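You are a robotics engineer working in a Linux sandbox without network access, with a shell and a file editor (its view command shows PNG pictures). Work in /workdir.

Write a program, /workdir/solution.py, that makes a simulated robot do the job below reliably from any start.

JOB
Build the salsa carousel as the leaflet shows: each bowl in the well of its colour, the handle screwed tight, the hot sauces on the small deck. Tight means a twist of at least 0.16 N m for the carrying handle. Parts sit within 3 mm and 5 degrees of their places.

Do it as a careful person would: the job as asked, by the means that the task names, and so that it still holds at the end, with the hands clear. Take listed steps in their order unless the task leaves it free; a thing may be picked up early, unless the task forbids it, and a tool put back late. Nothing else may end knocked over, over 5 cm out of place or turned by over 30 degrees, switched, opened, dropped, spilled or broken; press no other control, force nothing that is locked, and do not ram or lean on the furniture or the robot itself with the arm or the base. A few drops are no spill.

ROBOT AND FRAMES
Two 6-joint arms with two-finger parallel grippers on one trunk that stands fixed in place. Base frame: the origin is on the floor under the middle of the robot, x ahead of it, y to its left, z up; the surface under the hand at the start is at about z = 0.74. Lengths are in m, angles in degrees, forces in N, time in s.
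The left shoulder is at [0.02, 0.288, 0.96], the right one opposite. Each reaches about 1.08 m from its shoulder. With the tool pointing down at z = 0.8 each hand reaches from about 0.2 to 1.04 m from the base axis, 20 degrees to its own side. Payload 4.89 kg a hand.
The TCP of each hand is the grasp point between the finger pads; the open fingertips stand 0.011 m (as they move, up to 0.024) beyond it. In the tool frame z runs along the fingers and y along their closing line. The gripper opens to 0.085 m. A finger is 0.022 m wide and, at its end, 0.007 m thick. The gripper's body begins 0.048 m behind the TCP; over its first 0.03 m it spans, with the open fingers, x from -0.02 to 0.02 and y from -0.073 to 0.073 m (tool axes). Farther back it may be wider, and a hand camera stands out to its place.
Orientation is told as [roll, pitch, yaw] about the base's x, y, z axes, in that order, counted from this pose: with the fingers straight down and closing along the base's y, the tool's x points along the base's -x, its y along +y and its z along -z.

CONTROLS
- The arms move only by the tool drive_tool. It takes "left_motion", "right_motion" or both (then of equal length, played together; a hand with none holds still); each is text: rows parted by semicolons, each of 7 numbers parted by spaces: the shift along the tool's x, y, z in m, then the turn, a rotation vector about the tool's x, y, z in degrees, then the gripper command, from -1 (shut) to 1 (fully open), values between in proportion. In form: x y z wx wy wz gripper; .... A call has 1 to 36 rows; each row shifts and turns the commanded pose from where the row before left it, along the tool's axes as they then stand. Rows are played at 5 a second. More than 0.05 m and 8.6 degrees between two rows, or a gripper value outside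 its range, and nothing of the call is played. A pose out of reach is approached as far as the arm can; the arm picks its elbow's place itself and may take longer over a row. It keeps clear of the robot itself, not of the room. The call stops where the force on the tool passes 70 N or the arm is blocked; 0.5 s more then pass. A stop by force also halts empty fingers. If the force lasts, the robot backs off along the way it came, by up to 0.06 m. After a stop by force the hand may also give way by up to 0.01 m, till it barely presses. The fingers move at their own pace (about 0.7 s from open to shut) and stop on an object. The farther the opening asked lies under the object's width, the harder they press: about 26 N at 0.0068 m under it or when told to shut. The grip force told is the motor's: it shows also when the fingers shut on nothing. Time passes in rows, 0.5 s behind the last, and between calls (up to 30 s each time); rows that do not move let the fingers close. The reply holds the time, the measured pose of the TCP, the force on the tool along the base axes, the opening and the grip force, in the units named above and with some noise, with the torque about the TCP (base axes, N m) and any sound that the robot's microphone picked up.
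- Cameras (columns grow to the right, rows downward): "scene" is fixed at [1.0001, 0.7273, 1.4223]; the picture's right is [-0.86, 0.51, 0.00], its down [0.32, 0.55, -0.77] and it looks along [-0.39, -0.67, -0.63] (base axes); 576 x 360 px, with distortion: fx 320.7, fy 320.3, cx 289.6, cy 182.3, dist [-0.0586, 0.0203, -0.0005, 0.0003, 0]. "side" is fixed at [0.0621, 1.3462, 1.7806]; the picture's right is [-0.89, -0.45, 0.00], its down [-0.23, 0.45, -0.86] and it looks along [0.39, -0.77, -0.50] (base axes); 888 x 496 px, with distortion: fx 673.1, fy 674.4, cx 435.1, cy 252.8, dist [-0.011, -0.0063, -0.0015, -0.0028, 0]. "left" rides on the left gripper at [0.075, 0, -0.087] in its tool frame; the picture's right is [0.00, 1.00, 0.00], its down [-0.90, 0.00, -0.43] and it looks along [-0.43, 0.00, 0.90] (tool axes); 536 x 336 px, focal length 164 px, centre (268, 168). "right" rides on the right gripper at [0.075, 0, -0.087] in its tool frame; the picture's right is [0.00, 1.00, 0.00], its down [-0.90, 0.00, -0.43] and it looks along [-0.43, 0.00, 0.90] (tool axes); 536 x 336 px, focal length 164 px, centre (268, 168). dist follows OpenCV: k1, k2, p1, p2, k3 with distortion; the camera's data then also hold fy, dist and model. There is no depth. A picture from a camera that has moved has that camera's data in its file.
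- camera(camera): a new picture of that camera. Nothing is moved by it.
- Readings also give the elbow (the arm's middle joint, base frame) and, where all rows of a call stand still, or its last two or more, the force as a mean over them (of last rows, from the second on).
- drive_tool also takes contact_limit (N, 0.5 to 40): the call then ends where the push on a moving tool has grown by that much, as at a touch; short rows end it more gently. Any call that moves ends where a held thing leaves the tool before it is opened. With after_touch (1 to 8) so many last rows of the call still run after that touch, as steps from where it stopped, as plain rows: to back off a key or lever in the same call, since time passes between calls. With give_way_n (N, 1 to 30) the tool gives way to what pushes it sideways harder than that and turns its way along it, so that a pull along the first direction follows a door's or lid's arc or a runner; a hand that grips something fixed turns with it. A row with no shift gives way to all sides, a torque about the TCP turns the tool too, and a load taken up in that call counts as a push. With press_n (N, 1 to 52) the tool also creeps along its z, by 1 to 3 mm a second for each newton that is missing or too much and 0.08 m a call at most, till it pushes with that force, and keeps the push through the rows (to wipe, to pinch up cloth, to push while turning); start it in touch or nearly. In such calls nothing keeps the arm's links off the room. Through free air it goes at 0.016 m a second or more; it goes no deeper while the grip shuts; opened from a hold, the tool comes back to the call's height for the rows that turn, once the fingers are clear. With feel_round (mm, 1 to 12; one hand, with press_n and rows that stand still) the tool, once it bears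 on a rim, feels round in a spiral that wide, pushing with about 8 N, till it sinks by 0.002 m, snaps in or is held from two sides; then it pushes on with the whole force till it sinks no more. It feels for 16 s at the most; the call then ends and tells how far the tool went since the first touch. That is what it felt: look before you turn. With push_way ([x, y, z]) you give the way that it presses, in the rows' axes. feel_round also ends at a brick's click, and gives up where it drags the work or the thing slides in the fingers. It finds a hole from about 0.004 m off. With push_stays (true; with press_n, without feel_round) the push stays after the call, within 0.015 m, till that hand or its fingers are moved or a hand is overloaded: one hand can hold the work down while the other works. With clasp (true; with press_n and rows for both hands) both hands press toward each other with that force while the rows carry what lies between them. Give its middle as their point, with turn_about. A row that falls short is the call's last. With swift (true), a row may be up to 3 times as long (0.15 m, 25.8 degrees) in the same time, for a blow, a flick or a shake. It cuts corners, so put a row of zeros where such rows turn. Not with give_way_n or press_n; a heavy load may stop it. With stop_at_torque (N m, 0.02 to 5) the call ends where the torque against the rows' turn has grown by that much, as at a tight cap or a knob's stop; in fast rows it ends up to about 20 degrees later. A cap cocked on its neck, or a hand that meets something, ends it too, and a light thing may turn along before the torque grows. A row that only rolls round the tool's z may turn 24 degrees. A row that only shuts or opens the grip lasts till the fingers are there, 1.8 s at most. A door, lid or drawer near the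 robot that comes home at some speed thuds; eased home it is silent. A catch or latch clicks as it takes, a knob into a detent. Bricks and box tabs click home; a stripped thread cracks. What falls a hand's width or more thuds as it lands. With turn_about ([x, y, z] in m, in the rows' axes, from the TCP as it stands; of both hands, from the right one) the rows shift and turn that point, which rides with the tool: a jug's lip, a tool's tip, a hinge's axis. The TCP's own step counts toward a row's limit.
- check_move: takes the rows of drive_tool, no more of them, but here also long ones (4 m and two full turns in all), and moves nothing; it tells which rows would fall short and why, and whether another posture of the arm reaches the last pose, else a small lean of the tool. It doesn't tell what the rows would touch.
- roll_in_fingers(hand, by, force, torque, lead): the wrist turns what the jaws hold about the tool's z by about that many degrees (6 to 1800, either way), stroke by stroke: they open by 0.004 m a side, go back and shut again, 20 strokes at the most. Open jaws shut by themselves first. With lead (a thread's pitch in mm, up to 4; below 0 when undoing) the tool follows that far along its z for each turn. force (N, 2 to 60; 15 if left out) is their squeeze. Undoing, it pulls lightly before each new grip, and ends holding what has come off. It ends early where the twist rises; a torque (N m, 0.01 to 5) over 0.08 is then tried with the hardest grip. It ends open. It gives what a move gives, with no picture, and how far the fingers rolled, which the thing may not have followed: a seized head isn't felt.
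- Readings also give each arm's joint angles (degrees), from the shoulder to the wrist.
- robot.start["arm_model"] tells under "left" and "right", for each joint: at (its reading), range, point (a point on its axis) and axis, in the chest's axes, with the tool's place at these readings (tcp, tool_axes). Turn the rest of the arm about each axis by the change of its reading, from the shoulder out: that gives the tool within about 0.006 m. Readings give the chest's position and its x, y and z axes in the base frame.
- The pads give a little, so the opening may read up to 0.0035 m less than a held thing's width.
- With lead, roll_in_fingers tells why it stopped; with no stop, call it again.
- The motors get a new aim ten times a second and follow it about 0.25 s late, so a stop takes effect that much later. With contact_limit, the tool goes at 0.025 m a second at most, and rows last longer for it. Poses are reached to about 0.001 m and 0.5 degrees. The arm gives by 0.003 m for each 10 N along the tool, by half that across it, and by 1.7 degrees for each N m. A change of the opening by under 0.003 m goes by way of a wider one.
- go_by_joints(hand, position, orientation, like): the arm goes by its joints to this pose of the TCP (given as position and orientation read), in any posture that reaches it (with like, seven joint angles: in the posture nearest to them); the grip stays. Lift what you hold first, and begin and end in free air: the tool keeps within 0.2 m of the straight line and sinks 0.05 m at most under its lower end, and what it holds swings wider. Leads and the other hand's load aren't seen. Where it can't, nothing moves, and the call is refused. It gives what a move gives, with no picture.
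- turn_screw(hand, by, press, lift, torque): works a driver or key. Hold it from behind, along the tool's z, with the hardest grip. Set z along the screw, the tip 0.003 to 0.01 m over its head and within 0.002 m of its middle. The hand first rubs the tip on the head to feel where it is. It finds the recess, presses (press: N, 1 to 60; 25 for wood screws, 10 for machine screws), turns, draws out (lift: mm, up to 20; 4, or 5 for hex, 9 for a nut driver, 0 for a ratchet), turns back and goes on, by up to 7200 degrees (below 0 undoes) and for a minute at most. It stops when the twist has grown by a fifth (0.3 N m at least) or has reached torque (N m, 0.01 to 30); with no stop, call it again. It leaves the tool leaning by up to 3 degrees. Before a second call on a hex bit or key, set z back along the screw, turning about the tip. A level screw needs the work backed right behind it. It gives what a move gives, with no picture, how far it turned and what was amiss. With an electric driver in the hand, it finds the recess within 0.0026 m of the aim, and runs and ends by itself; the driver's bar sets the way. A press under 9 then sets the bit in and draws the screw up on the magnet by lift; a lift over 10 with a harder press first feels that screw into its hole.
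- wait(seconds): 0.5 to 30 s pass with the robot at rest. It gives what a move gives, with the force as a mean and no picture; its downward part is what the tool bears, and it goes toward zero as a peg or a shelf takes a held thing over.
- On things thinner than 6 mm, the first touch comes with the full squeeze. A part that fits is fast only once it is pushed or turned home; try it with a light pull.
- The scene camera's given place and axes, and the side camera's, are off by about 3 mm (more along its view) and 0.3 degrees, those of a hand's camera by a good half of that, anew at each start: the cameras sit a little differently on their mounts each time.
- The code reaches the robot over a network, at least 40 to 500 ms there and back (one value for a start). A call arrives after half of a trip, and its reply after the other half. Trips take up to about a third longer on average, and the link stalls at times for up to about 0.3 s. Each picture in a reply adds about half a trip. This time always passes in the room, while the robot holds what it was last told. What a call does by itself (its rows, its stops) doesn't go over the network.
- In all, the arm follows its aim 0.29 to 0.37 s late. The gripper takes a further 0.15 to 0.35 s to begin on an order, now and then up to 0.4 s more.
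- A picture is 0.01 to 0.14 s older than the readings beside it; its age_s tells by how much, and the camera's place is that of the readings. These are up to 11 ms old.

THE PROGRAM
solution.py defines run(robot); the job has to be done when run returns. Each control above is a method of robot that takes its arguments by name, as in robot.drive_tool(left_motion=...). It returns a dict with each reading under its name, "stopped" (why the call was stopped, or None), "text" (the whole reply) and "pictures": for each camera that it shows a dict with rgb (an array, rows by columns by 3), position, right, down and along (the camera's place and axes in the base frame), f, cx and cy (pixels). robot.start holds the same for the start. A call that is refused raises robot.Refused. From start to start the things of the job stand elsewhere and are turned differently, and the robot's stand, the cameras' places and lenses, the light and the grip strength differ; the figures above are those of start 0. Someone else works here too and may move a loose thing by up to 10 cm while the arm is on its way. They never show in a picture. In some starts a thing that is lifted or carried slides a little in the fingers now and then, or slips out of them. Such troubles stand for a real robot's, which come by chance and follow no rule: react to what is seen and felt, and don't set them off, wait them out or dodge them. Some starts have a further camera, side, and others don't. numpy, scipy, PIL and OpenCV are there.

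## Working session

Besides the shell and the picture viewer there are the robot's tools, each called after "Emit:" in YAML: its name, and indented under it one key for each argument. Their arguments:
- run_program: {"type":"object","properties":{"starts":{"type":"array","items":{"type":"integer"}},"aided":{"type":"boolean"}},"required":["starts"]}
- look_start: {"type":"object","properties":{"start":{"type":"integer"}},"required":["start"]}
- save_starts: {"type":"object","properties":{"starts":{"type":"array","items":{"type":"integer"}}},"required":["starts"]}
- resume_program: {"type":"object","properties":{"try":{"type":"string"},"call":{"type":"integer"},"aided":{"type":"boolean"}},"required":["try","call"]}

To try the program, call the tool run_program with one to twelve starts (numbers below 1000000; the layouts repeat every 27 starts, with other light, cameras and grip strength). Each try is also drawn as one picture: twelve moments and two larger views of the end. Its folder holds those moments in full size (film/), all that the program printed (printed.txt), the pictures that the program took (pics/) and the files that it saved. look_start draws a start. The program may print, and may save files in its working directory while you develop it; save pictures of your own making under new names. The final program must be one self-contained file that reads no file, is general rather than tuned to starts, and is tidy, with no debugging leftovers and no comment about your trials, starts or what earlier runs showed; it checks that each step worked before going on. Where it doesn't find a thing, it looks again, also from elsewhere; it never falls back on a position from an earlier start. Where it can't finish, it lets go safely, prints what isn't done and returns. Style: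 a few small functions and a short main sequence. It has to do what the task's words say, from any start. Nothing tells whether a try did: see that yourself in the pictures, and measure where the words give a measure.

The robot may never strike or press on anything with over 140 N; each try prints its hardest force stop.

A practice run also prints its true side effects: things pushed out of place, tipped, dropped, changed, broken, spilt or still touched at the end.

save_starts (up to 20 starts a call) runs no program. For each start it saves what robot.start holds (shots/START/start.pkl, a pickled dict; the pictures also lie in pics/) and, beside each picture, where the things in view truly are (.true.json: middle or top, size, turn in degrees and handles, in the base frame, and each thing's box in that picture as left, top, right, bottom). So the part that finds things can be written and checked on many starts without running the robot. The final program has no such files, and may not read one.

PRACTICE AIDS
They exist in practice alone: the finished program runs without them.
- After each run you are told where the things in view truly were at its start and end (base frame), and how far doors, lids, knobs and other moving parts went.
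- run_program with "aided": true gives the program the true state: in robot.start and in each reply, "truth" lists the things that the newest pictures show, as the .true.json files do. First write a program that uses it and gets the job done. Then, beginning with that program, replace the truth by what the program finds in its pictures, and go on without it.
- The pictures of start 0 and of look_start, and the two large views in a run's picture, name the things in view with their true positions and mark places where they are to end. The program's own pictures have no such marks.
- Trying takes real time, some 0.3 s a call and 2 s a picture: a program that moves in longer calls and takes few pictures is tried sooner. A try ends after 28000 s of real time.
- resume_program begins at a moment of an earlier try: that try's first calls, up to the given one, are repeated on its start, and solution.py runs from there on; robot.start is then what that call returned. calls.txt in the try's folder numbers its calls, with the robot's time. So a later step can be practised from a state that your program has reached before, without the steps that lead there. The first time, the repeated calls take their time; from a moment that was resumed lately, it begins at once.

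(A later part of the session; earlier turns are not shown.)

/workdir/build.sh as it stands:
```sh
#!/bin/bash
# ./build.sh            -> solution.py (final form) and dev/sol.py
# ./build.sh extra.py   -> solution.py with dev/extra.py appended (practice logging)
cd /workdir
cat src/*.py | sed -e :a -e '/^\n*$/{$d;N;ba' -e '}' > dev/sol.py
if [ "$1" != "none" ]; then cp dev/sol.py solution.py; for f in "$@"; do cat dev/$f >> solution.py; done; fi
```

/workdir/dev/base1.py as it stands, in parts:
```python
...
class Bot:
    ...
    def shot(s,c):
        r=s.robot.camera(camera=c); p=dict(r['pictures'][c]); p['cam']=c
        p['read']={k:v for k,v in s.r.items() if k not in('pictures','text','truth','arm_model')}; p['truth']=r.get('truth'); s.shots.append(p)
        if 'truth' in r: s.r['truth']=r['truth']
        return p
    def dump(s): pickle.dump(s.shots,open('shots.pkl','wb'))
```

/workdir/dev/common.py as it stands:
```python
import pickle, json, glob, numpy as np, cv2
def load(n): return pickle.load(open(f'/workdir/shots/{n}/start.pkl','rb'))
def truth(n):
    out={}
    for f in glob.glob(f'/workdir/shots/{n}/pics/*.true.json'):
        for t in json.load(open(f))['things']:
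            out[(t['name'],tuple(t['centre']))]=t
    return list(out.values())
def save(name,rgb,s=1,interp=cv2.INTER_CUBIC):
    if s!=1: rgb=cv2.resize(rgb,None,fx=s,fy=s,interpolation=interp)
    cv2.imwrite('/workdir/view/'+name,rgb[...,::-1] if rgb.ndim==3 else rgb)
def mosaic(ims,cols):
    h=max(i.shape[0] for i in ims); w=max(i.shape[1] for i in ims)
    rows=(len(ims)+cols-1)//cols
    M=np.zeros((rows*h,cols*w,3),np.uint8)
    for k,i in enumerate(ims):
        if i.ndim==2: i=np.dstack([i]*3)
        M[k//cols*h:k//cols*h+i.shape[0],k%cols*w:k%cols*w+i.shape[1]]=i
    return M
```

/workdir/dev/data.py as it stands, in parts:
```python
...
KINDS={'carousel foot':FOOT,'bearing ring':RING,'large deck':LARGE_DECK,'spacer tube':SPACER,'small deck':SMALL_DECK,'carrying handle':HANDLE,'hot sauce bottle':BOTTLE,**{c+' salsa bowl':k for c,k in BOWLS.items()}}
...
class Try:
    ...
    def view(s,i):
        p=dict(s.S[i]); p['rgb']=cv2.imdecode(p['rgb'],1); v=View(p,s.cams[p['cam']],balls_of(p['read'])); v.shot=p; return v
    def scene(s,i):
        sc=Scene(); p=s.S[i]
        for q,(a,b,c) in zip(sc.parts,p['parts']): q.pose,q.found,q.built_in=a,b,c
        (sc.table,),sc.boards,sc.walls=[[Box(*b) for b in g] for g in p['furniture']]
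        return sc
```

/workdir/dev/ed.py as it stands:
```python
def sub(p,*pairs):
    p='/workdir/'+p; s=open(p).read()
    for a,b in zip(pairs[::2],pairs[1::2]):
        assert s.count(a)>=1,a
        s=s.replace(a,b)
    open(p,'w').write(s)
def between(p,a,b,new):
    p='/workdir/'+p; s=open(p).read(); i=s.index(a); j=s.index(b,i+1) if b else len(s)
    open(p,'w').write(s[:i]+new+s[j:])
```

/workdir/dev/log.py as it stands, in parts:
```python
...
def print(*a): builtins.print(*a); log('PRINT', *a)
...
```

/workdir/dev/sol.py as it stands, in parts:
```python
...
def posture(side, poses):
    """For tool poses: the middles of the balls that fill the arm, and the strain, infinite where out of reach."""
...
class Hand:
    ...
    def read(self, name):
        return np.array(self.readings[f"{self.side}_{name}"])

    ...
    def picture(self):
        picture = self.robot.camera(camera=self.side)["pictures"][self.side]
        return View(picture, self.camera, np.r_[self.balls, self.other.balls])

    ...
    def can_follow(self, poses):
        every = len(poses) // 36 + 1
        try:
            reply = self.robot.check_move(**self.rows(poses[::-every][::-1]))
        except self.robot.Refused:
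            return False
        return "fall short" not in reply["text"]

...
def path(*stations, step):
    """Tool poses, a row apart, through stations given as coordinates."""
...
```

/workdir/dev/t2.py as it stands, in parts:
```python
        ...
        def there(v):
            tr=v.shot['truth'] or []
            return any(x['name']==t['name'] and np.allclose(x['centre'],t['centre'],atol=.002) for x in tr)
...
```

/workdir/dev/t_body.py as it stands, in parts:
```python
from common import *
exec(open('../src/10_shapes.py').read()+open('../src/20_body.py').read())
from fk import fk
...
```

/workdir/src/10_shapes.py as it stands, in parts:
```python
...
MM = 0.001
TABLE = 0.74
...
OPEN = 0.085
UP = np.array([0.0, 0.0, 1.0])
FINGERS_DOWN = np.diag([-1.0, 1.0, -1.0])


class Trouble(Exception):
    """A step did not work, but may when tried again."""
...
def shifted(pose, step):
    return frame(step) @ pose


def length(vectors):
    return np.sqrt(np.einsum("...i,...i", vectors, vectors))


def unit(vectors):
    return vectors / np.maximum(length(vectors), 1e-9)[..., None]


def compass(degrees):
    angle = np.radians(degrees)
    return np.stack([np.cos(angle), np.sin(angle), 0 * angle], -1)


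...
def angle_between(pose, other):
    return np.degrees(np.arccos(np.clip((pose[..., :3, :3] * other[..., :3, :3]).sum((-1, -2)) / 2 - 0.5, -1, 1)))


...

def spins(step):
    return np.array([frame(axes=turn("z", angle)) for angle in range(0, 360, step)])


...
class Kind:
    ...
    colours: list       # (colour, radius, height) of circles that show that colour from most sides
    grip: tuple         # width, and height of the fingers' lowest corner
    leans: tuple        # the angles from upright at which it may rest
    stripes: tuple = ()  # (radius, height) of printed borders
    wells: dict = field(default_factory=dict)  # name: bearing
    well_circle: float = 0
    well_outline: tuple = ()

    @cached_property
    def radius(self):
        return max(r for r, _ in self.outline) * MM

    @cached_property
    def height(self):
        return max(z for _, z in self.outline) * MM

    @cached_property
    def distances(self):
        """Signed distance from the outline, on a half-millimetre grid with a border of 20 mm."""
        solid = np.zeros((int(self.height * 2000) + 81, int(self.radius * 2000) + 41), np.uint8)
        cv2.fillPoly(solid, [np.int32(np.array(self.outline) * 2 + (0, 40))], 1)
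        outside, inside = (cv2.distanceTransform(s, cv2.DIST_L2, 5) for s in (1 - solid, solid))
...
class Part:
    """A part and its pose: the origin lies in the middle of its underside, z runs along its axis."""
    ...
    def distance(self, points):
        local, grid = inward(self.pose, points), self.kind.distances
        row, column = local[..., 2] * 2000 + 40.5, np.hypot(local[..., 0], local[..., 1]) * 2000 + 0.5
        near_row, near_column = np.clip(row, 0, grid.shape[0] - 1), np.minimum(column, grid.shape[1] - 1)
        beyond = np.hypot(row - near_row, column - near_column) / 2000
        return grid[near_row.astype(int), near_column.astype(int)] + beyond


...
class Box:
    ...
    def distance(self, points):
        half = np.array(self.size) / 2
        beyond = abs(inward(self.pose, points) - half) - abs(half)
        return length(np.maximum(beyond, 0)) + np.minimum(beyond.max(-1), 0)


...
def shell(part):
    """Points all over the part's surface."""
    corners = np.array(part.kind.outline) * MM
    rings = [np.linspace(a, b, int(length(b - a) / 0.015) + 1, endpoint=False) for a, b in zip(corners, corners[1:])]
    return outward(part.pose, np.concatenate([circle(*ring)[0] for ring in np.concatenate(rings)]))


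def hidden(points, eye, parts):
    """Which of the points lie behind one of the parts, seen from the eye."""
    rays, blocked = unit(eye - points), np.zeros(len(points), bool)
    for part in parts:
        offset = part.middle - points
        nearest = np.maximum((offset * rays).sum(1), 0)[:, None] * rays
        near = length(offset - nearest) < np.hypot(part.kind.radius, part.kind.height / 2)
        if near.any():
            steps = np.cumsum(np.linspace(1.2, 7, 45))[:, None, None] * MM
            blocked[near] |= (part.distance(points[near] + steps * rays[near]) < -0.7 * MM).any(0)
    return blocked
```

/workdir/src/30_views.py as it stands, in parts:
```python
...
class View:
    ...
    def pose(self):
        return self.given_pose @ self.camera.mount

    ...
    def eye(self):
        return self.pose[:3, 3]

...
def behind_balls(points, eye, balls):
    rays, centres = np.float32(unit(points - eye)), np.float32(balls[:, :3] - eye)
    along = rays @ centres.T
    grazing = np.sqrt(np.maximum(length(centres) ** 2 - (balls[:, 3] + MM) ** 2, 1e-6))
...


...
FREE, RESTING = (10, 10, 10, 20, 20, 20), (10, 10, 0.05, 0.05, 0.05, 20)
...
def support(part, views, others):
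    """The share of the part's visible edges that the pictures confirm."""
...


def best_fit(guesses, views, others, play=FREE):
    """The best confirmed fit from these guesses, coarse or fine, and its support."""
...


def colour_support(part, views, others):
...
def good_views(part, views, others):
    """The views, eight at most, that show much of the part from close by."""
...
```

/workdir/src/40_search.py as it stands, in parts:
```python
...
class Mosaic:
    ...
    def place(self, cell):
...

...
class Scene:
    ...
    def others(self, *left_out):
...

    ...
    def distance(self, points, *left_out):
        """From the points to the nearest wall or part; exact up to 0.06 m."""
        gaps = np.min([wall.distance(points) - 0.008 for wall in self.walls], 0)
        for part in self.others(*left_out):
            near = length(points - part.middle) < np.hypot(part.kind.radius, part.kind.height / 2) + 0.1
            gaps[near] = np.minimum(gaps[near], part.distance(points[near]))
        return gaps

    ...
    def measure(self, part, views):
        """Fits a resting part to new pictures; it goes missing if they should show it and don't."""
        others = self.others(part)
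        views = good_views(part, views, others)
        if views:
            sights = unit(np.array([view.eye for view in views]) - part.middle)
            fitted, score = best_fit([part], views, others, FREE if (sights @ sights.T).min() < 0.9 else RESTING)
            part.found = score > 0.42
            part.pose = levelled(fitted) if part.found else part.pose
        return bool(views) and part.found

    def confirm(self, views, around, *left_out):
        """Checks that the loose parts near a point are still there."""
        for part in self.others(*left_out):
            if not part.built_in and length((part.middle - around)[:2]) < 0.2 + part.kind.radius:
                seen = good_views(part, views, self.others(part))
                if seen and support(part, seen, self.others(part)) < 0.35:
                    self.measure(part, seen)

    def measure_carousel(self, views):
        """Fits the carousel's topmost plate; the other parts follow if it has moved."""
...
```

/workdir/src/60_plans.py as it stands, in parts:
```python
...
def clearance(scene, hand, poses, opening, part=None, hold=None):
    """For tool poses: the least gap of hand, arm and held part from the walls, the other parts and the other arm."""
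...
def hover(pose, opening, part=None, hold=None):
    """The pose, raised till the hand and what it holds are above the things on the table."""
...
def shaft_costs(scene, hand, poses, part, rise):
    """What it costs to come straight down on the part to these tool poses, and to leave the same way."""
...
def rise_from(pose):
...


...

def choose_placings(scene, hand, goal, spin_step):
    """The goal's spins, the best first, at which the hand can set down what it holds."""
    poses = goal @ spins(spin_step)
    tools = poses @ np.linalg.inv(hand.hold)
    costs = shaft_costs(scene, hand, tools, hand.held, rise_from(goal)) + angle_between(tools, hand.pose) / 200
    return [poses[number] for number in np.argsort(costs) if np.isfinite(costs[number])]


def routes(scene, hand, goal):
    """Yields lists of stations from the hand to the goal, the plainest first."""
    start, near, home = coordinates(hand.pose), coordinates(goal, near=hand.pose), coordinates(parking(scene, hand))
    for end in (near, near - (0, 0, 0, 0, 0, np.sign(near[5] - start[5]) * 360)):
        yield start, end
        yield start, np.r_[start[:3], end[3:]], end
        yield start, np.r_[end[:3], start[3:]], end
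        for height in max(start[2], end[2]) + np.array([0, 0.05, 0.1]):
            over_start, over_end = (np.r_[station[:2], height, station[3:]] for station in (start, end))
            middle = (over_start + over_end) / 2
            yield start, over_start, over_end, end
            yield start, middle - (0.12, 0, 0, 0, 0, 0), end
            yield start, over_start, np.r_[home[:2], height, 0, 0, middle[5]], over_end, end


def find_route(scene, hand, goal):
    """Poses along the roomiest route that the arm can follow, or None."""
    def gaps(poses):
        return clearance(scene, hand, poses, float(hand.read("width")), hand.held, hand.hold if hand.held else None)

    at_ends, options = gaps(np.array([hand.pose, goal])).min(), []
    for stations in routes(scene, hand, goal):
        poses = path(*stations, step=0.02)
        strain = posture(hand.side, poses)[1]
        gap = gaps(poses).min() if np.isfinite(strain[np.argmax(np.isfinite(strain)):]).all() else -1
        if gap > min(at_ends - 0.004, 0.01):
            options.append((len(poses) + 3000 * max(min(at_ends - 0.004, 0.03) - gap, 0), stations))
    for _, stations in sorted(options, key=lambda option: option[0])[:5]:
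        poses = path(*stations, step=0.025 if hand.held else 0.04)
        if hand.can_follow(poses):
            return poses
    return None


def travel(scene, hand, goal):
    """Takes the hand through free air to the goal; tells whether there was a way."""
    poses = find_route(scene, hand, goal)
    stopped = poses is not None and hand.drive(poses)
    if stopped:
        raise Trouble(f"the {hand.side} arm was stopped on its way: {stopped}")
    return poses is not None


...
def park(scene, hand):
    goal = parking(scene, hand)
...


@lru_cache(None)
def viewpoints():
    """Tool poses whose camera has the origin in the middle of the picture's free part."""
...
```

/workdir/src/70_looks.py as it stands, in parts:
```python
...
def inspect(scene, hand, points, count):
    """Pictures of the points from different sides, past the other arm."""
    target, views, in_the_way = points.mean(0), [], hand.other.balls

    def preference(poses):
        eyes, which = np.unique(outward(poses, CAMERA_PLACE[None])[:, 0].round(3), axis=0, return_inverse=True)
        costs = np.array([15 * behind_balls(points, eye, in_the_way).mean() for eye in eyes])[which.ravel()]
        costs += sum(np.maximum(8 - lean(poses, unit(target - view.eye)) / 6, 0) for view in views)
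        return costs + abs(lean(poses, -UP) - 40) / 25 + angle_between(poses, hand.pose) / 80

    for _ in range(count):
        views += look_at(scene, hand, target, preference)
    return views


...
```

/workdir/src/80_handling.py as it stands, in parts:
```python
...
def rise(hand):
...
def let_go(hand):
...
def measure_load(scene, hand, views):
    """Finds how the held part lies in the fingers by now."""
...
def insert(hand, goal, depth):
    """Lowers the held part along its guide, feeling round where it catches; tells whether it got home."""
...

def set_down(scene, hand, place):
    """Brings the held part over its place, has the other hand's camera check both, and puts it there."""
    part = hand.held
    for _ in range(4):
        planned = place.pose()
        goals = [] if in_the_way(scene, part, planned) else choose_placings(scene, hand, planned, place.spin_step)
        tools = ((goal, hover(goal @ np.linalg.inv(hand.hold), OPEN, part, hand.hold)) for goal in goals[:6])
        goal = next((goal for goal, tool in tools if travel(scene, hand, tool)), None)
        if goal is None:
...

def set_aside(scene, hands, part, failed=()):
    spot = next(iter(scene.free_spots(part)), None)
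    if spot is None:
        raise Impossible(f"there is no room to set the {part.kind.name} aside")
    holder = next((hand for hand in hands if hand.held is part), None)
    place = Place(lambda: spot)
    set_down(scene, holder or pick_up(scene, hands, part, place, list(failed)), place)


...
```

View /workdir/view/a.png

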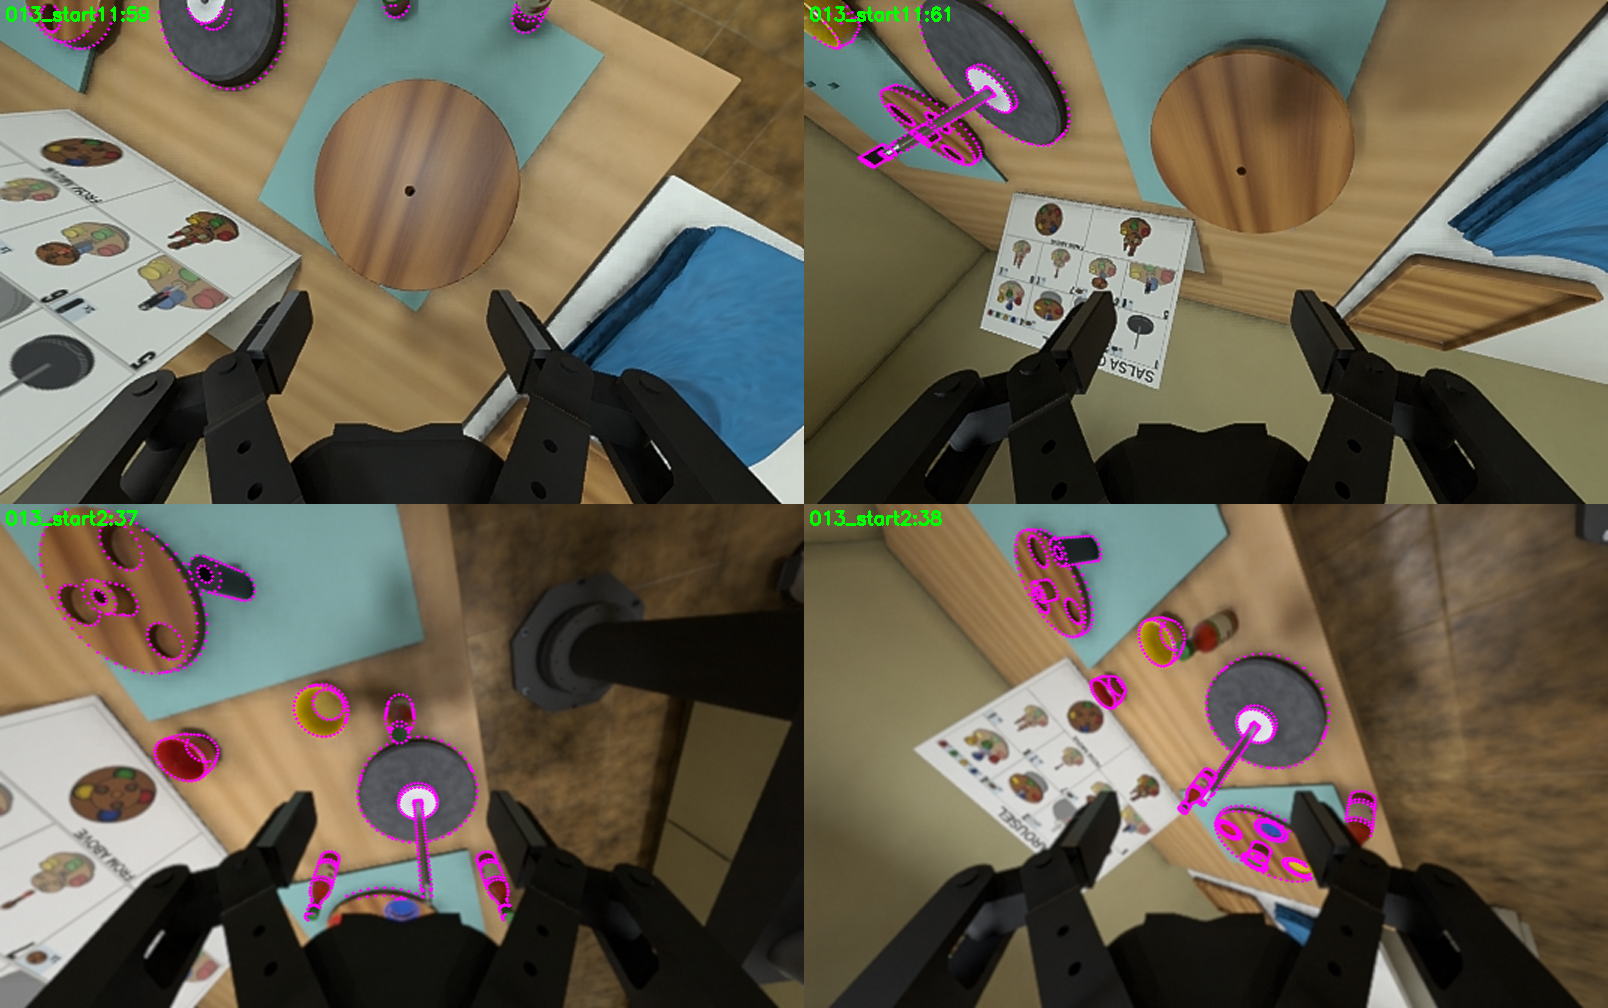

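```bash
cd /workdir/dev && export OMP_NUM_THREADS=1 OPENBLAS_NUM_THREADS=1 && python3 - <<'E'
from ed import *
between('src/10_shapes.py','def hidden(',None,'''def hidden(points, eye, parts):
    """Which of the points lie behind one of the parts, seen from the eye."""
    rays, blocked = unit(eye - points), np.zeros(len(points), bool)
    for part in parts:
        nearest = np.clip(((part.middle - points) * rays).sum(1), 0, length(eye - points))[:, None]
        near = length(points + nearest * rays - part.middle) < part.kind.bound
        if near.any():
            steps = RAY_STEPS[RAY_STEPS < 2 * part.kind.bound, None, None] + np.maximum(nearest[near] - part.kind.bound, 0)
            blocked[near] |= (part.distance(points[near] + steps * rays[near]) < -0.7 * MM).any(0)
    return blocked


''')
sub('src/10_shapes.py','''    @cached_property
    def distances(self):''','''    @cached_property
    def bound(self):
        return np.hypot(self.radius, self.height / 2)

    @cached_property
    def distances(self):''','FINGERS_DOWN = np.diag([-1.0, 1.0, -1.0])\n','FINGERS_DOWN = np.diag([-1.0, 1.0, -1.0])\nRAY_STEPS = np.cumsum(np.linspace(1.2, 8, 50)) * MM\n')
sub('src/40_search.py','np.hypot(part.kind.radius, part.kind.height / 2) + 0.1','part.kind.bound + 0.1')
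E
../build.sh none; cat > t8.py <<'E'
from data import *
import sys
rng=np.random.default_rng(0)
rows=[]
for r in sys.argv[2:]:
    T=Try(r)
    for i in range(8,40):
        v=T.view(i); sc=T.scene(max(i,33)) 
        if i<33:
            j=next(k for k in range(20,60) if T.S[k]['parts'] and all(p[1] for p in T.S[k]['parts'])); sc=T.scene(max(i,j))
        tr=v.shot['truth']
        for p in sc.others():
            if not any(length(p.middle-t['centre'])<.004 and t['name'] in KINDS for t in tr): continue
            oth=sc.others(p)
            for ghost in (0,1,1):
                q=Part(p.kind,shifted(p.pose,compass(rng.uniform(0,360))*(rng.uniform(.03,.1) if ghost else .001)))
                if ghost and (sc.distance(shell(q),p).min()<0 or sc.table.distance(q.middle*(1,1,0)+UP*TABLE)>0): continue
                if not good_views(q,[v],oth): continue
                f,s=best_fit([q],[v],oth,RESTING)
                rows.append((r,i,p.kind.name,ghost,q.pose,f.pose,[(o.kind.name,o.pose) for o in oth],s,length(f.middle-p.middle),length(f.middle-q.middle)))
pickle.dump(rows,open(sys.argv[1],'wb')); print(len(rows))
E
(python3 t8.py /tmp/p1.pkl 013_start11 013_start2 & python3 t8.py /tmp/p2.pkl 013_start30 013_start44; wait)
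cat > t9.py <<'E'
from data import *
rows=pickle.load(open('/tmp/p1.pkl','rb'))+pickle.load(open('/tmp/p2.pkl','rb'))
K={k.name:k for k in KINDS.values()}
TT={}; out=[]; last=None
for r,i,name,ghost,q,f,oth,s,err,mv in rows:
    if r not in TT: TT[r]=Try(r)
    if last!=(r,i): v=TT[r].view(i); last=(r,i)
    oth=[Part(K[n],p) for n,p in oth]; F=Part(K[name],f)
    if ghost and err<.004: continue
    out.append((name.split()[-1] if 'bowl' in name else name,ghost,support(F,[v],oth),colour_support(F,[v],oth),mv,r,i))
pickle.dump(out,open('/tmp/p3.pkl','wb'))
for name in sorted({o[0] for o in out}):
    for g in(0,1):
        a=np.array([o[2:5] for o in out if o[0]==name and o[1]==g]); pc=(0,2,10,50) if not g else (50,90,98,100)
        print('%-16s'%name,g,len(a),'sup',np.percentile(a[:,0],pc),'col',np.percentile(a[:,1],pc),'mv',np.percentile(a[:,2]*1000,(2,10,50) if g else (50,98,100)))
E
python3 t9.py
```

```text
689
772
bearing ring     0 65 sup [0.64 0.65 0.73 0.83] col [0.03 0.17 0.59 0.89] mv [1.15 3.58 4.75]
bearing ring     1 111 sup [0.11 0.27 0.36 0.39] col [0.   0.27 0.76 0.95] mv [0.51 1.88 6.87]
bowl             0 129 sup [0.37 0.45 0.51 0.62] col [0.16 0.29 0.43 0.68] mv [1.25 4.35 6.91]
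bowl             1 208 sup [0.12 0.22 0.33 0.63] col [0.   0.26 0.48 0.59] mv [0.67 2.74 8.57]
carrying handle  0 24 sup [0.61 0.62 0.63 0.72] col [0.   0.05 0.29 0.65] mv [1.14 1.97 2.3 ]
carrying handle  1 46 sup [0.12 0.2  0.25 0.26] col [0.1  0.69 0.87 0.91] mv [1.15 2.58 7.15]
foot             0 60 sup [0.57 0.58 0.62 0.75] col [0.26 0.42 0.78 0.9 ] mv [1.2  3.23 7.19]
foot             1 95 sup [0.14 0.27 0.42 0.55] col [0.49 0.8  0.92 0.97] mv [ 1.19  2.88 10.11]
hot sauce        0 107 sup [0.36 0.51 0.59 0.72] col [0.   0.02 0.38 0.68] mv [1.11 3.61 6.3 ]
hot sauce        1 176 sup [0.11 0.22 0.32 0.4 ] col [0.   0.   0.14 0.76] mv [1.21 2.32 7.62]
large deck       0 55 sup [0.59 0.63 0.74 0.78] col [0.44 0.48 0.63 0.84] mv [1.17 2.26 2.28]
large deck       1 96 sup [0.13 0.23 0.32 0.44] col [0.1  0.22 0.56 0.77] mv [1.48 3.34 9.56]
small deck       0 66 sup [0.62 0.64 0.7  0.78] col [0.   0.04 0.29 0.59] mv [1.08 2.23 2.38]
small deck       1 99 sup [0.15 0.22 0.43 0.47] col [0.28 0.48 0.58 0.62] mv [1.33 2.51 6.28]
spacer tube      0 47 sup [0.58 0.61 0.65 0.78] col [0.23 0.36 0.6  0.76] mv [ 1.11 13.87 16.09]
spacer tube      1 71 sup [0.12 0.24 0.39 0.46] col [0.   0.09 0.33 0.42] mv [0.75 2.07 6.93]
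```

```bash
cd /workdir/dev && python3 - <<'E'
from ed import *
sub('src/40_search.py','''            part.found = score > 0.42
''','''            part.found = score > min(0.28 + 30 * length(fitted.middle - part.middle), 0.5)
''','support(part, seen, self.others(part)) < 0.35','support(part, seen, self.others(part)) < 0.3')
between('src/60_plans.py','def find_route(','def travel(','''def find_route(scene, hand, goal):
    """Poses along the roomiest route that the arm can follow, or None; a load stays over the table."""
    def gaps(poses):
        return clearance(scene, hand, poses, float(hand.read("width")), hand.held, hand.hold if hand.held else None)

    (at_start, at_goal), options = gaps(np.array([hand.pose, goal])) - 0.004, []
    for stations in routes(scene, hand, goal):
        poses = path(*stations, step=0.02)
        strain = posture(hand.side, poses)[1]
        gap = gaps(poses).min() if np.isfinite(strain[np.argmax(np.isfinite(strain)):]).all() else -1
        if gap > min(at_start, 0.006):
            overhang = max(scene.table.pose[0, 3] - poses[:, 0, 3].min(), 0) if hand.held else 0
            options.append((len(poses) + 3000 * (max(min(at_start, at_goal, 0.03) - gap, 0) + overhang), stations))
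    for _, stations in sorted(options, key=lambda option: option[0])[:5]:
        poses = path(*stations, step=0.025 if hand.held else 0.04)
        if hand.can_follow(poses):
            return poses
    return None


''')
sub('src/70_looks.py','''    """Pictures of the points from different sides, past the other arm."""
    target, views, in_the_way = points.mean(0), [], hand.other.balls

''','''    """Pictures of the points from different sides, past the other arm and its load."""
    target, views, arm = points.mean(0), [], hand.other.balls

    def covered(eye):
        return (behind_balls(points, eye, arm) | hidden(points, eye, filter(None, [hand.other.held]))).mean()

''','''np.array([15 * behind_balls(points, eye, in_the_way).mean() for eye in eyes])''','''np.array([25 * covered(eye) for eye in eyes])''')
between('src/80_handling.py','def set_down(','def set_aside(','''def bring_over(scene, hand, place):
    """Carries the held part over its place; gives the spin at which it is to be set down."""
    part, goal = hand.held, place.pose()
    park(scene, hand.other)
    for spin in [] if in_the_way(scene, part, goal) else choose_spins(scene, hand, goal, place.spin_step)[:6]:
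        if travel(scene, hand, hover(goal @ spin @ np.linalg.inv(hand.hold), OPEN, part, hand.hold)):
            return spin
    raise Trouble(f"no way was found to set the {part.kind.name} down")


def set_down(scene, hand, place):
    """Brings the held part over its place, has the other hand's camera check both, and puts it there."""
    part, known = hand.held, scene.others()
    for _ in range(4):
        spin = bring_over(scene, hand, place)
        planned, before = place.pose(), part.pose
        views = inspect(scene, hand.other, sketch(part, Part(part.kind, planned)), 2) + [hand.picture()]
        measure_load(scene, hand, views)
        scene.measure_carousel(views)
        scene.confirm(views, planned[:3, 3], part)
        if scene.others() != known:
            raise Trouble(f"a thing near the place of the {part.kind.name} has been moved")
        if length((place.pose() - planned)[:3, 3]) > 0.008 or angle_between(before, part.pose) > 8:
            continue
        if insert(hand, place.pose() @ spin, place.depth):
            let_go(hand)
            views = [hand.picture(), hand.other.picture()]
            scene.measure_carousel(views)
            part.found = scene.measure(part, views)
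            return
        rise(hand)
    raise Trouble(f"the {part.kind.name} did not go into its place")


''')
between('src/60_plans.py','def choose_placings(','def routes(','''def choose_spins(scene, hand, goal, spin_step):
    """The goal's spins, the best first, at which the hand can set down what it holds."""
    tools = goal @ spins(spin_step) @ np.linalg.inv(hand.hold)
    costs = shaft_costs(scene, hand, tools, hand.held, rise_from(goal)) + angle_between(tools, hand.pose) / 200
    return [spins(spin_step)[number] for number in np.argsort(costs) if np.isfinite(costs[number])]


''')
sub('src/10_shapes.py','def hidden(','''def sketch(*parts):
    """Forty points of each part's surface."""
    return np.concatenate([points[np.linspace(0, len(points) - 1, 40, dtype=int)] for points in map(shell, parts)])


def hidden(''','def spins(','@lru_cache(None)\ndef spins(')
E
../build.sh log.py; python3 -c "import sol"
```

```text
(no output)
```

Emit:
run_program:
  starts: [11,44,2,30]
  aided: true

```text
start 11: the program ran to its end; ended at 1397 s after 720 calls; force stops 0; side effects: none; picture: runs/014_start11/film.png
truly, at the start (base frame, m): carousel foot middle [0.643, 0.077, 0.823], turned 38.0 degrees; bearing ring middle [0.747, -0.323, 0.755], turned 177.0 degrees; large deck middle [0.706, 0.353, 0.768], turned -2.0 degrees; spacer tube middle [0.795, -0.416, 0.765], turned -8.0 degrees; small deck middle [0.717, -0.139, 0.767], turned -156.0 degrees; red salsa bowl middle [0.481, -0.013, 0.758], turned -172.0 degrees; green salsa bowl middle [0.577, -0.444, 0.758], turned -164.0 degrees; yellow salsa bowl middle [0.569, -0.11, 0.768], turned -82.0 degrees; blue salsa bowl middle [0.473, -0.181, 0.763], turned -57.0 degrees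; hot sauce bottle middle [0.54, 0.271, 0.798], turned 108.0 degrees; hot sauce bottle middle [0.494, 0.403, 0.798], turned -129.0 degrees; hot sauce bottle middle [0.463, 0.103, 0.788], turned 75.0 degrees; carrying handle middle [0.479, -0.346, 0.788], turned 82.0 degrees; bowl board middle [0.663, -0.25, 0.75], turned -90.0 degrees
truly, at the end (base frame, m): carousel foot middle [0.64, 0.076, 0.823], turned 38.0 degrees; bearing ring middle [0.64, 0.077, 0.769], turned -170.0 degrees; large deck middle [0.64, 0.076, 0.792], turned 1.0 degrees; spacer tube middle [0.64, 0.077, 0.835], turned 22.0 degrees; small deck middle [0.64, 0.076, 0.877], turned -120.0 degrees; red salsa bowl middle [0.587, 0.021, 0.8], turned -171.0 degrees; green salsa bowl middle [0.696, 0.023, 0.8], turned 1.0 degrees; yellow salsa bowl middle [0.693, 0.132, 0.8], turned -58.0 degrees; blue salsa bowl middle [0.584, 0.13, 0.8], turned -84.0 degrees; hot sauce bottle middle [0.677, 0.098, 0.913], turned 153.0 degrees; hot sauce bottle middle [0.602, 0.097, 0.913], turned 68.0 degrees; hot sauce bottle middle [0.639, 0.034, 0.913], turned 31.0 degrees; carrying handle middle [0.64, 0.076, 0.944], turned 11.0 degrees; carousel leaflet middle [0.955, 0.099, 0.873], turned -89.0 degrees; deck board middle [0.656, 0.355, 0.745], turned -92.0 degrees; bowl board middle [0.663, -0.25, 0.75], turned -90.0 degrees
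The carousel is built.
END calls 720 pics 139 real 2032 cpu 57

start 44: the program ran to its end; ended at 851 s after 507 calls; force stops 0; side effects: none; picture: runs/014_start44/film.png
truly, at the start (base frame, m): carousel foot middle [0.765, -0.087, 0.823], turned -105.0 degrees; bearing ring middle [0.653, -0.628, 0.745], turned -88.0 degrees; large deck middle [0.783, 0.295, 0.768], turned -89.0 degrees; spacer tube middle [0.912, -0.354, 0.751], turned 79.0 degrees; small deck middle [0.781, -0.333, 0.767], turned -91.0 degrees; red salsa bowl middle [0.516, -0.343, 0.764], turned 48.0 degrees; green salsa bowl middle [0.567, -0.53, 0.768], turned -55.0 degrees; yellow salsa bowl middle [0.65, -0.287, 0.768], turned 74.0 degrees; blue salsa bowl middle [0.798, -0.537, 0.768], turned 175.0 degrees; hot sauce bottle middle [0.552, -0.042, 0.788], turned -97.0 degrees; hot sauce bottle middle [0.829, 0.094, 0.798], turned -163.0 degrees; hot sauce bottle middle [0.573, 0.303, 0.798], turned 52.0 degrees; carrying handle middle [0.654, -0.469, 0.798], turned 138.0 degrees; deck board middle [0.705, 0.198, 0.745], turned -86.0 degrees; bowl board middle [0.7, -0.401, 0.75], turned -91.0 degrees
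truly, at the end (base frame, m): carousel foot middle [0.764, -0.088, 0.823], turned -103.0 degrees; bearing ring middle [0.764, -0.087, 0.769], turned 1.0 degrees; large deck middle [0.764, -0.087, 0.792], turned -92.0 degrees; spacer tube middle [0.912, -0.354, 0.751], turned 79.0 degrees; small deck middle [0.781, -0.333, 0.767], turned -91.0 degrees; red salsa bowl middle [0.711, -0.031, 0.8], turned 167.0 degrees; green salsa bowl middle [0.707, -0.141, 0.8], turned -60.0 degrees; yellow salsa bowl middle [0.817, -0.144, 0.8], turned 127.0 degrees; blue salsa bowl middle [0.821, -0.034, 0.8], turned -112.0 degrees; hot sauce bottle middle [0.552, -0.042, 0.788], turned -97.0 degrees; hot sauce bottle middle [0.829, 0.094, 0.798], turned -163.0 degrees; hot sauce bottle middle [0.573, 0.303, 0.798], turned 52.0 degrees; carrying handle middle [0.654, -0.469, 0.798], turned 138.0 degrees
Trying again: no way was found to take the spacer tube to its place.
Trying again: no way was found to take the spacer tube to its place.
Trying again: no way was found to take the spacer tube to its place.
Trying again: no way was found to take the spacer tube to its place.
Trying again: no way was found to take the spacer tube to its place.
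Trying again: no way was found to take the spacer tube to its place.
Trying again: no way was found to take the spacer tube to its place.
Trying again: no way was found to take the spacer tube to its place.
Trying again: no way was found to take the spacer tube to its place.
Stopped, as the spacer tube could not be brought to its place. Not done: the spacer tube on the rod; the small deck on the rod; the carrying handle on the rod; the handle screwed tight; the hot sauce in the first well; the hot sauce in the second well; the hot sauce in the third well.
END calls 507 pics 95 real 1241 cpu 51

start 2: the program ran to its end; ended at 976 s after 537 calls; force stops 0; side effects: none; picture: runs/014_start2/film.png
truly, at the start (base frame, m): carousel foot middle [0.647, -0.016, 0.823], turned 90.0 degrees; bearing ring middle [0.73, -0.35, 0.755], turned 173.0 degrees; large deck middle [0.776, 0.264, 0.768], turned 96.0 degrees; spacer tube middle [0.752, -0.292, 0.775], turned 12.0 degrees; small deck middle [0.858, -0.307, 0.767], turned 81.0 degrees; red salsa bowl middle [0.9, -0.151, 0.758], turned -24.0 degrees; green salsa bowl middle [0.767, -0.537, 0.758], turned -115.0 degrees; yellow salsa bowl middle [0.719, -0.161, 0.758], turned 50.0 degrees; blue salsa bowl middle [0.599, -0.458, 0.768], turned -169.0 degrees; hot sauce bottle middle [0.567, 0.145, 0.788], turned 177.0 degrees; hot sauce bottle middle [0.815, 0.077, 0.788], turned 20.0 degrees; hot sauce bottle middle [0.637, -0.137, 0.788], turned 120.0 degrees; carrying handle middle [0.627, -0.383, 0.798], turned 110.0 degrees; deck board middle [0.763, 0.24, 0.745], turned -90.0 degrees
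truly, at the end (base frame, m): carousel foot middle [0.64, -0.018, 0.823], turned 89.0 degrees; bearing ring middle [0.64, -0.018, 0.769], turned 170.0 degrees; large deck middle [0.64, -0.018, 0.792], turned 92.0 degrees; spacer tube middle [0.752, -0.292, 0.775], turned 12.0 degrees; small deck middle [0.858, -0.307, 0.767], turned 81.0 degrees; red salsa bowl middle [0.695, -0.07, 0.8], turned -38.0 degrees; green salsa bowl middle [0.694, 0.039, 0.8], turned -99.0 degrees; yellow salsa bowl middle [0.585, 0.034, 0.8], turned 50.0 degrees; blue salsa bowl middle [0.587, -0.074, 0.8], turned -168.0 degrees; hot sauce bottle middle [0.567, 0.145, 0.788], turned 177.0 degrees; hot sauce bottle middle [0.815, 0.077, 0.788], turned 20.0 degrees; hot sauce bottle middle [0.62, -0.23, 0.798], turned 120.0 degrees; carrying handle middle [0.627, -0.383, 0.798], turned 110.0 degrees; bowl board middle [0.763, -0.35, 0.75], turned -90.0 degrees; deck board middle [0.763, 0.24, 0.745], turned -90.0 degrees; carousel leaflet middle [1.064, -0.031, 0.873], turned -89.0 degrees
Trying again: the hot sauce or a thing near it has been moved.
Trying again: the large deck slipped out of the fingers.
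Trying again: the left arm found no way out of the work.
Trying again: the left arm found no way out of the work.
Trying again: the left arm found no way out of the work.
Trying again: the left arm found no way out of the work.
Trying again: the left arm found no way out of the work.
Trying again: the left arm found no way out of the work.
Trying again: the left arm found no way out of the work.
Trying again: the left arm found no way out of the work.
Trying again: the left arm found no way out of the work.
Stopped, as the red bowl could not be brought to its place. Not done: the red bowl in the red well; the spacer tube on the rod; the small deck on the rod; the carrying handle on the rod; the handle screwed tight; the hot sauce in the first well; the hot sauce in the second well; the hot sauce in the third well.
END calls 537 pics 101 real 1324 cpu 55

start 30: the program ran to its end; ended at 2018 s after 1228 calls; force stops 0; side effects: none; picture: runs/014_start30/film.png
truly, at the start (base frame, m): carousel foot middle [0.719, -0.032, 0.823], turned -21.0 degrees; bearing ring middle [0.876, -0.395, 0.745], turned 32.0 degrees; large deck middle [0.68, 0.239, 0.768], turned -1.0 degrees; spacer tube middle [0.505, -0.267, 0.775], turned -97.0 degrees; small deck middle [0.717, -0.248, 0.767], turned -90.0 degrees; red salsa bowl middle [0.533, 0.024, 0.758], turned 19.0 degrees; green salsa bowl middle [0.646, -0.41, 0.768], turned 177.0 degrees; yellow salsa bowl middle [0.549, -0.158, 0.765], turned 77.0 degrees; blue salsa bowl middle [0.475, -0.428, 0.768], turned 23.0 degrees; hot sauce bottle middle [0.523, 0.365, 0.798], turned 150.0 degrees; hot sauce bottle middle [0.583, -0.064, 0.788], turned 5.0 degrees; hot sauce bottle middle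 [0.466, -0.089, 0.788], turned 32.0 degrees; carrying handle middle [0.632, -0.524, 0.754], turned 0.0 degrees; deck board middle [0.663, 0.24, 0.745], turned -90.0 degrees; bowl board middle [0.638, -0.319, 0.75], turned -90.0 degrees
truly, at the end (base frame, m): carousel foot middle [0.711, -0.032, 0.823], turned -24.0 degrees; bearing ring middle [0.711, -0.032, 0.769], turned 7.0 degrees; large deck middle [0.71, -0.032, 0.792], turned -44.0 degrees; spacer tube middle [0.711, -0.032, 0.835], turned -172.0 degrees; small deck middle [0.711, -0.033, 0.877], turned -45.0 degrees; red salsa bowl middle [0.633, -0.034, 0.8], turned 19.0 degrees; green salsa bowl middle [0.713, -0.11, 0.8], turned 178.0 degrees; yellow salsa bowl middle [0.788, -0.031, 0.8], turned 65.0 degrees; blue salsa bowl middle [0.709, 0.046, 0.8], turned -20.0 degrees; hot sauce bottle middle [0.523, 0.365, 0.798], turned 150.0 degrees; hot sauce bottle middle [0.535, -0.065, 0.788], turned 4.0 degrees; hot sauce bottle middle [0.466, -0.089, 0.788], turned 32.0 degrees; carrying handle middle [0.632, -0.524, 0.754], turned 0.0 degrees; carousel leaflet middle [0.961, -0.046, 0.873], turned -93.0 degrees; deck board middle [0.663, 0.24, 0.745], turned -90.0 degrees; bowl board middle [0.638, -0.319, 0.75], turned -90.0 degrees
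Stopped, as the small deck could not be brought to its place. Not done: the small deck on the rod; the carrying handle on the rod; the handle screwed tight; the hot sauce in the first well; the hot sauce in the second well; the hot sauce in the third well.
END calls 1228 pics 225 real 2906 cpu 81
```

```bash
cd /workdir; awk '/SET_DOWN/{n++} n==9' runs/014_start11/log.txt | grep -v "picture" | cut -c1-250 | head -40
```

```text
 413   736 SET_DOWN right
 415   742   r drive 21x 515mm  [631.5  76.4 975. ] [ -0.1 -35.2 -14.3] F [-0.5 -0.1  0.6] Tz -0.03 w 0.0235 30.1  
 415   742 INSPECT left
 417   746   l drive 12x 471mm  [ 752.9  198.  1013.2] [-19.2  29.8  25. ] F [-0.6  0.4 -0.3] Tz -0.03 w 0.0847 0.0  
 420   748   l drive 6x 131mm  [ 629.8  242.7 1016.4] [-50.1   0.   30. ] F [-0.3 -0.3  1. ] Tz -0.01 w 0.0847 0.2  
 422   748     fit spacer tube     [634.9  75.1 928.1] lean 0.3 TRUE err [-0.   0.  -0.1] tilt 0 moved [-1.7 -0.2  1.2] sup 0.82 3 views
 422   748     fit large deck      [639.3  76.3 772.9] lean 0.6 TRUE err [-0.5  0.2 -1.1] tilt 0 moved [-0.1 -0.2 -0.7] sup 0.53 3 views
 422   748 INSERT right
 423   750   r drive 1x 5mm  [636.7  77.9 974.7] [ -0.6 -35.5 -14. ] F [-0.1 -0.2  0.3] Tz 0.01 w 0.0235 29.7  
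 424   752   r drive 4x 16mm {'contact_limit': 4} [636.4  77.6 959.6] [ -0.6 -35.5 -14. ] F [ 0.3  0.  -0.2] Tz -0.03 w 0.0235 29.8  
 425   753   r drive 1x 1mm  [635.5  76.9 958.6] [  0.3 -35.6 -14.5] F [ 0.2 -0.7 -0.3] Tz 0.0 w 0.0235 29.9  
 426   754   r drive 1x 1mm  [635.8  78.2 958.2] [ -0.2 -35.2 -14.2] F [-0.3  0.6 -0.2] Tz -0.02 w 0.0235 30.3  
 427   755   r drive 1x 0mm  [637.1  78.1 958.1] [ -0.6 -35.5 -13.5] F [ 0.2 -0.2 -0.7] Tz 0.02 w 0.0235 29.8  
 428   756   r drive 1x 1mm  [636.3  77.8 958.2] [ -0.6 -35.5 -14. ] F [ 1.6  0.2 -0.1] Tz -0.04 w 0.0235 29.8  
 429   757   r drive 2x 9mm {'contact_limit': 4} [636.2  77.8 949.4] [  0.3 -35.5 -14.5] F [ 0.2 -0.3 -0.3] Tz 0.0 w 0.0235 30.0  
 430   758   r drive 4x 15mm {'contact_limit': 4} [635.7  78.5 934. ] [ -0.7 -35.5 -13.9] F [-0.9 -0.3 -0.5] Tz -0.01 w 0.0235 30.0  
 431   761   r drive 7x 30mm {'contact_limit': 4} [636.4  77.6 904. ] [  0.1 -35.5 -14.5] F [ 0.1  0.4 -0.3] Tz 0.0 w 0.0235 29.7  
 432   763   r drive 7x 30mm {'contact_limit': 4} [636.1  77.  874. ] [ -0.3 -35.1 -13.7] F [-0.3  0.2 -0.1] Tz -0.02 w 0.0235 29.6  
 433   765   r drive 4x 19mm {'contact_limit': 4} [635.5  78.1 856.6] [ -0.3 -35.8 -14.2] F [-0.5 -0.8  0.7] Tz -0.02 w 0.0235 30.2 stopped in row 4 (right hand): the force on the tool changed by as much as was asked; the commanded pose now lies on t
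 434   766   r drive 1x 0mm  [635.5  78.1 856.5] [ -0.3 -35.8 -14.2] F [ 0.6 -0.8 -0.5] Tz -0.03 w 0.0397 0.0  
 435   768   r drive 5x 45mm  [636.1  78.9 900.7] [ -0.3 -35.8 -14.2] F [-0.4  0.4  0. ] Tz 0.0 w 0.0397 0.0  
 436   769   r drive 3x 49mm  [636.1  78.5 949.7] [ -0.3 -35.8 -14.2] F [0.7 0.1 0.4] Tz -0.01 w 0.0397 0.1  
 437   771   r drive 1x 0mm  [636.1  78.4 949.8] [ -0.3 -35.8 -14.2] F [-0.2  0.5  0.3] Tz 0.0 w 0.0853 0.1  
 439   771     fit large deck      [639.6  76.4 772.9] lean 0.0 TRUE err [-0.4  0.4 -1.1] tilt 0 moved [ 0.1  0.2 -0. ] sup 0.54 2 views
 439   771     fit spacer tube     [639.2  77.2 810.8] lean 1.1 TRUE err [-0.5 -0.2  0.6] tilt 0 moved [-0.3  0.4  1. ] sup 0.68 2 views
 439   771 LOCATE foot large deck small deck blue bowl yellow bowl green bowl red bowl hot sauce hot sauce hot sauce carrying handle spacer tube bearing ring
 439   771 LOCATE foot large deck small deck blue bowl yellow bowl green bowl red bowl hot sauce hot sauce hot sauce carrying handle spacer tube bearing ring
 439   771 PICK_UP small deck
 441   775   l drive 10x 347mm  [ 361.   448.  1080.1] [-0.2  0.   0.1] F [0.2 0.4 0.5] Tz 0.0 w 0.0847 0.0  
 443   779   r drive 13x 513mm  [ 359.8 -331.7 1081.7] [-0.1 -0.2  0. ] F [-0.9 -0.8  0.1] Tz -0.01 w 0.0853 0.1  
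 445   782   r drive 11x 427mm  [ 717.5 -141.6  946.6] [-0.2  0.7  9.2] F [ 0.4 -0.2  0.1] Tz 0.01 w 0.0853 0.0  
 446   782     fit small deck      [ 716.7 -138.7  750.2] lean 0.0 TRUE err [-0.3  0.3  0.2] tilt 0 moved [-0.1  0.3  0. ] sup 0.81 1 views
 447   788   r drive 25x 120mm {'contact_limit': 4} [ 716.7 -137.5  826.6] [ 0.2 -0.4  8.6] F [ 0.2 -0.1  0.5] Tz 0.02 w 0.0418 0.1  
 448   788     fit small deck      [ 716.2 -138.9  750.2] lean 0.0 TRUE err [-0.8  0.1  0.2] tilt 0 moved [-0.4 -0.3 -0. ] sup 0.79 1 views
 449   790   r drive 1x 1mm  [ 716.7 -138.7  826.8] [0.1 0.1 9.2] F [ 0.4 -0.5  0. ] Tz 0.02 w 0.0418 0.1  
 450   791   r drive 1x 1mm  [ 715.8 -139.3  825.5] [0.1 0.1 9.1] F [-0.2  0.2  0.1] Tz -0.01 w 0.0418 0.1  
 451   792   r drive 1x 1mm  [ 715.8 -139.3  825.5] [0.1 0.1 9.1] F [ 0.8 -0.1  0.8] Tz 0.01 w 0.0418 0.0  
 452   793   r drive 1x 1mm  [ 716.1 -137.8  826.5] [-0.2 -0.4  8.7] F [-0.8  0.6 -0.3] Tz 0.03 w 0.0418 0.0  
 453   794   r drive 1x 1mm  [ 716.5 -139.2  826.5] [0.1 0.2 9.2] F [-0.1 -0.1 -0.4] Tz 0.01 w 0.0418 0.0  
 454   796   r drive 8x 35mm {'contact_limit': 4} [ 715.6 -139.4  790.7] [0.1 0.1 9.2] F [-0.2 -0.5  0.6] Tz -0.03 w 0.0418 0.0  
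```

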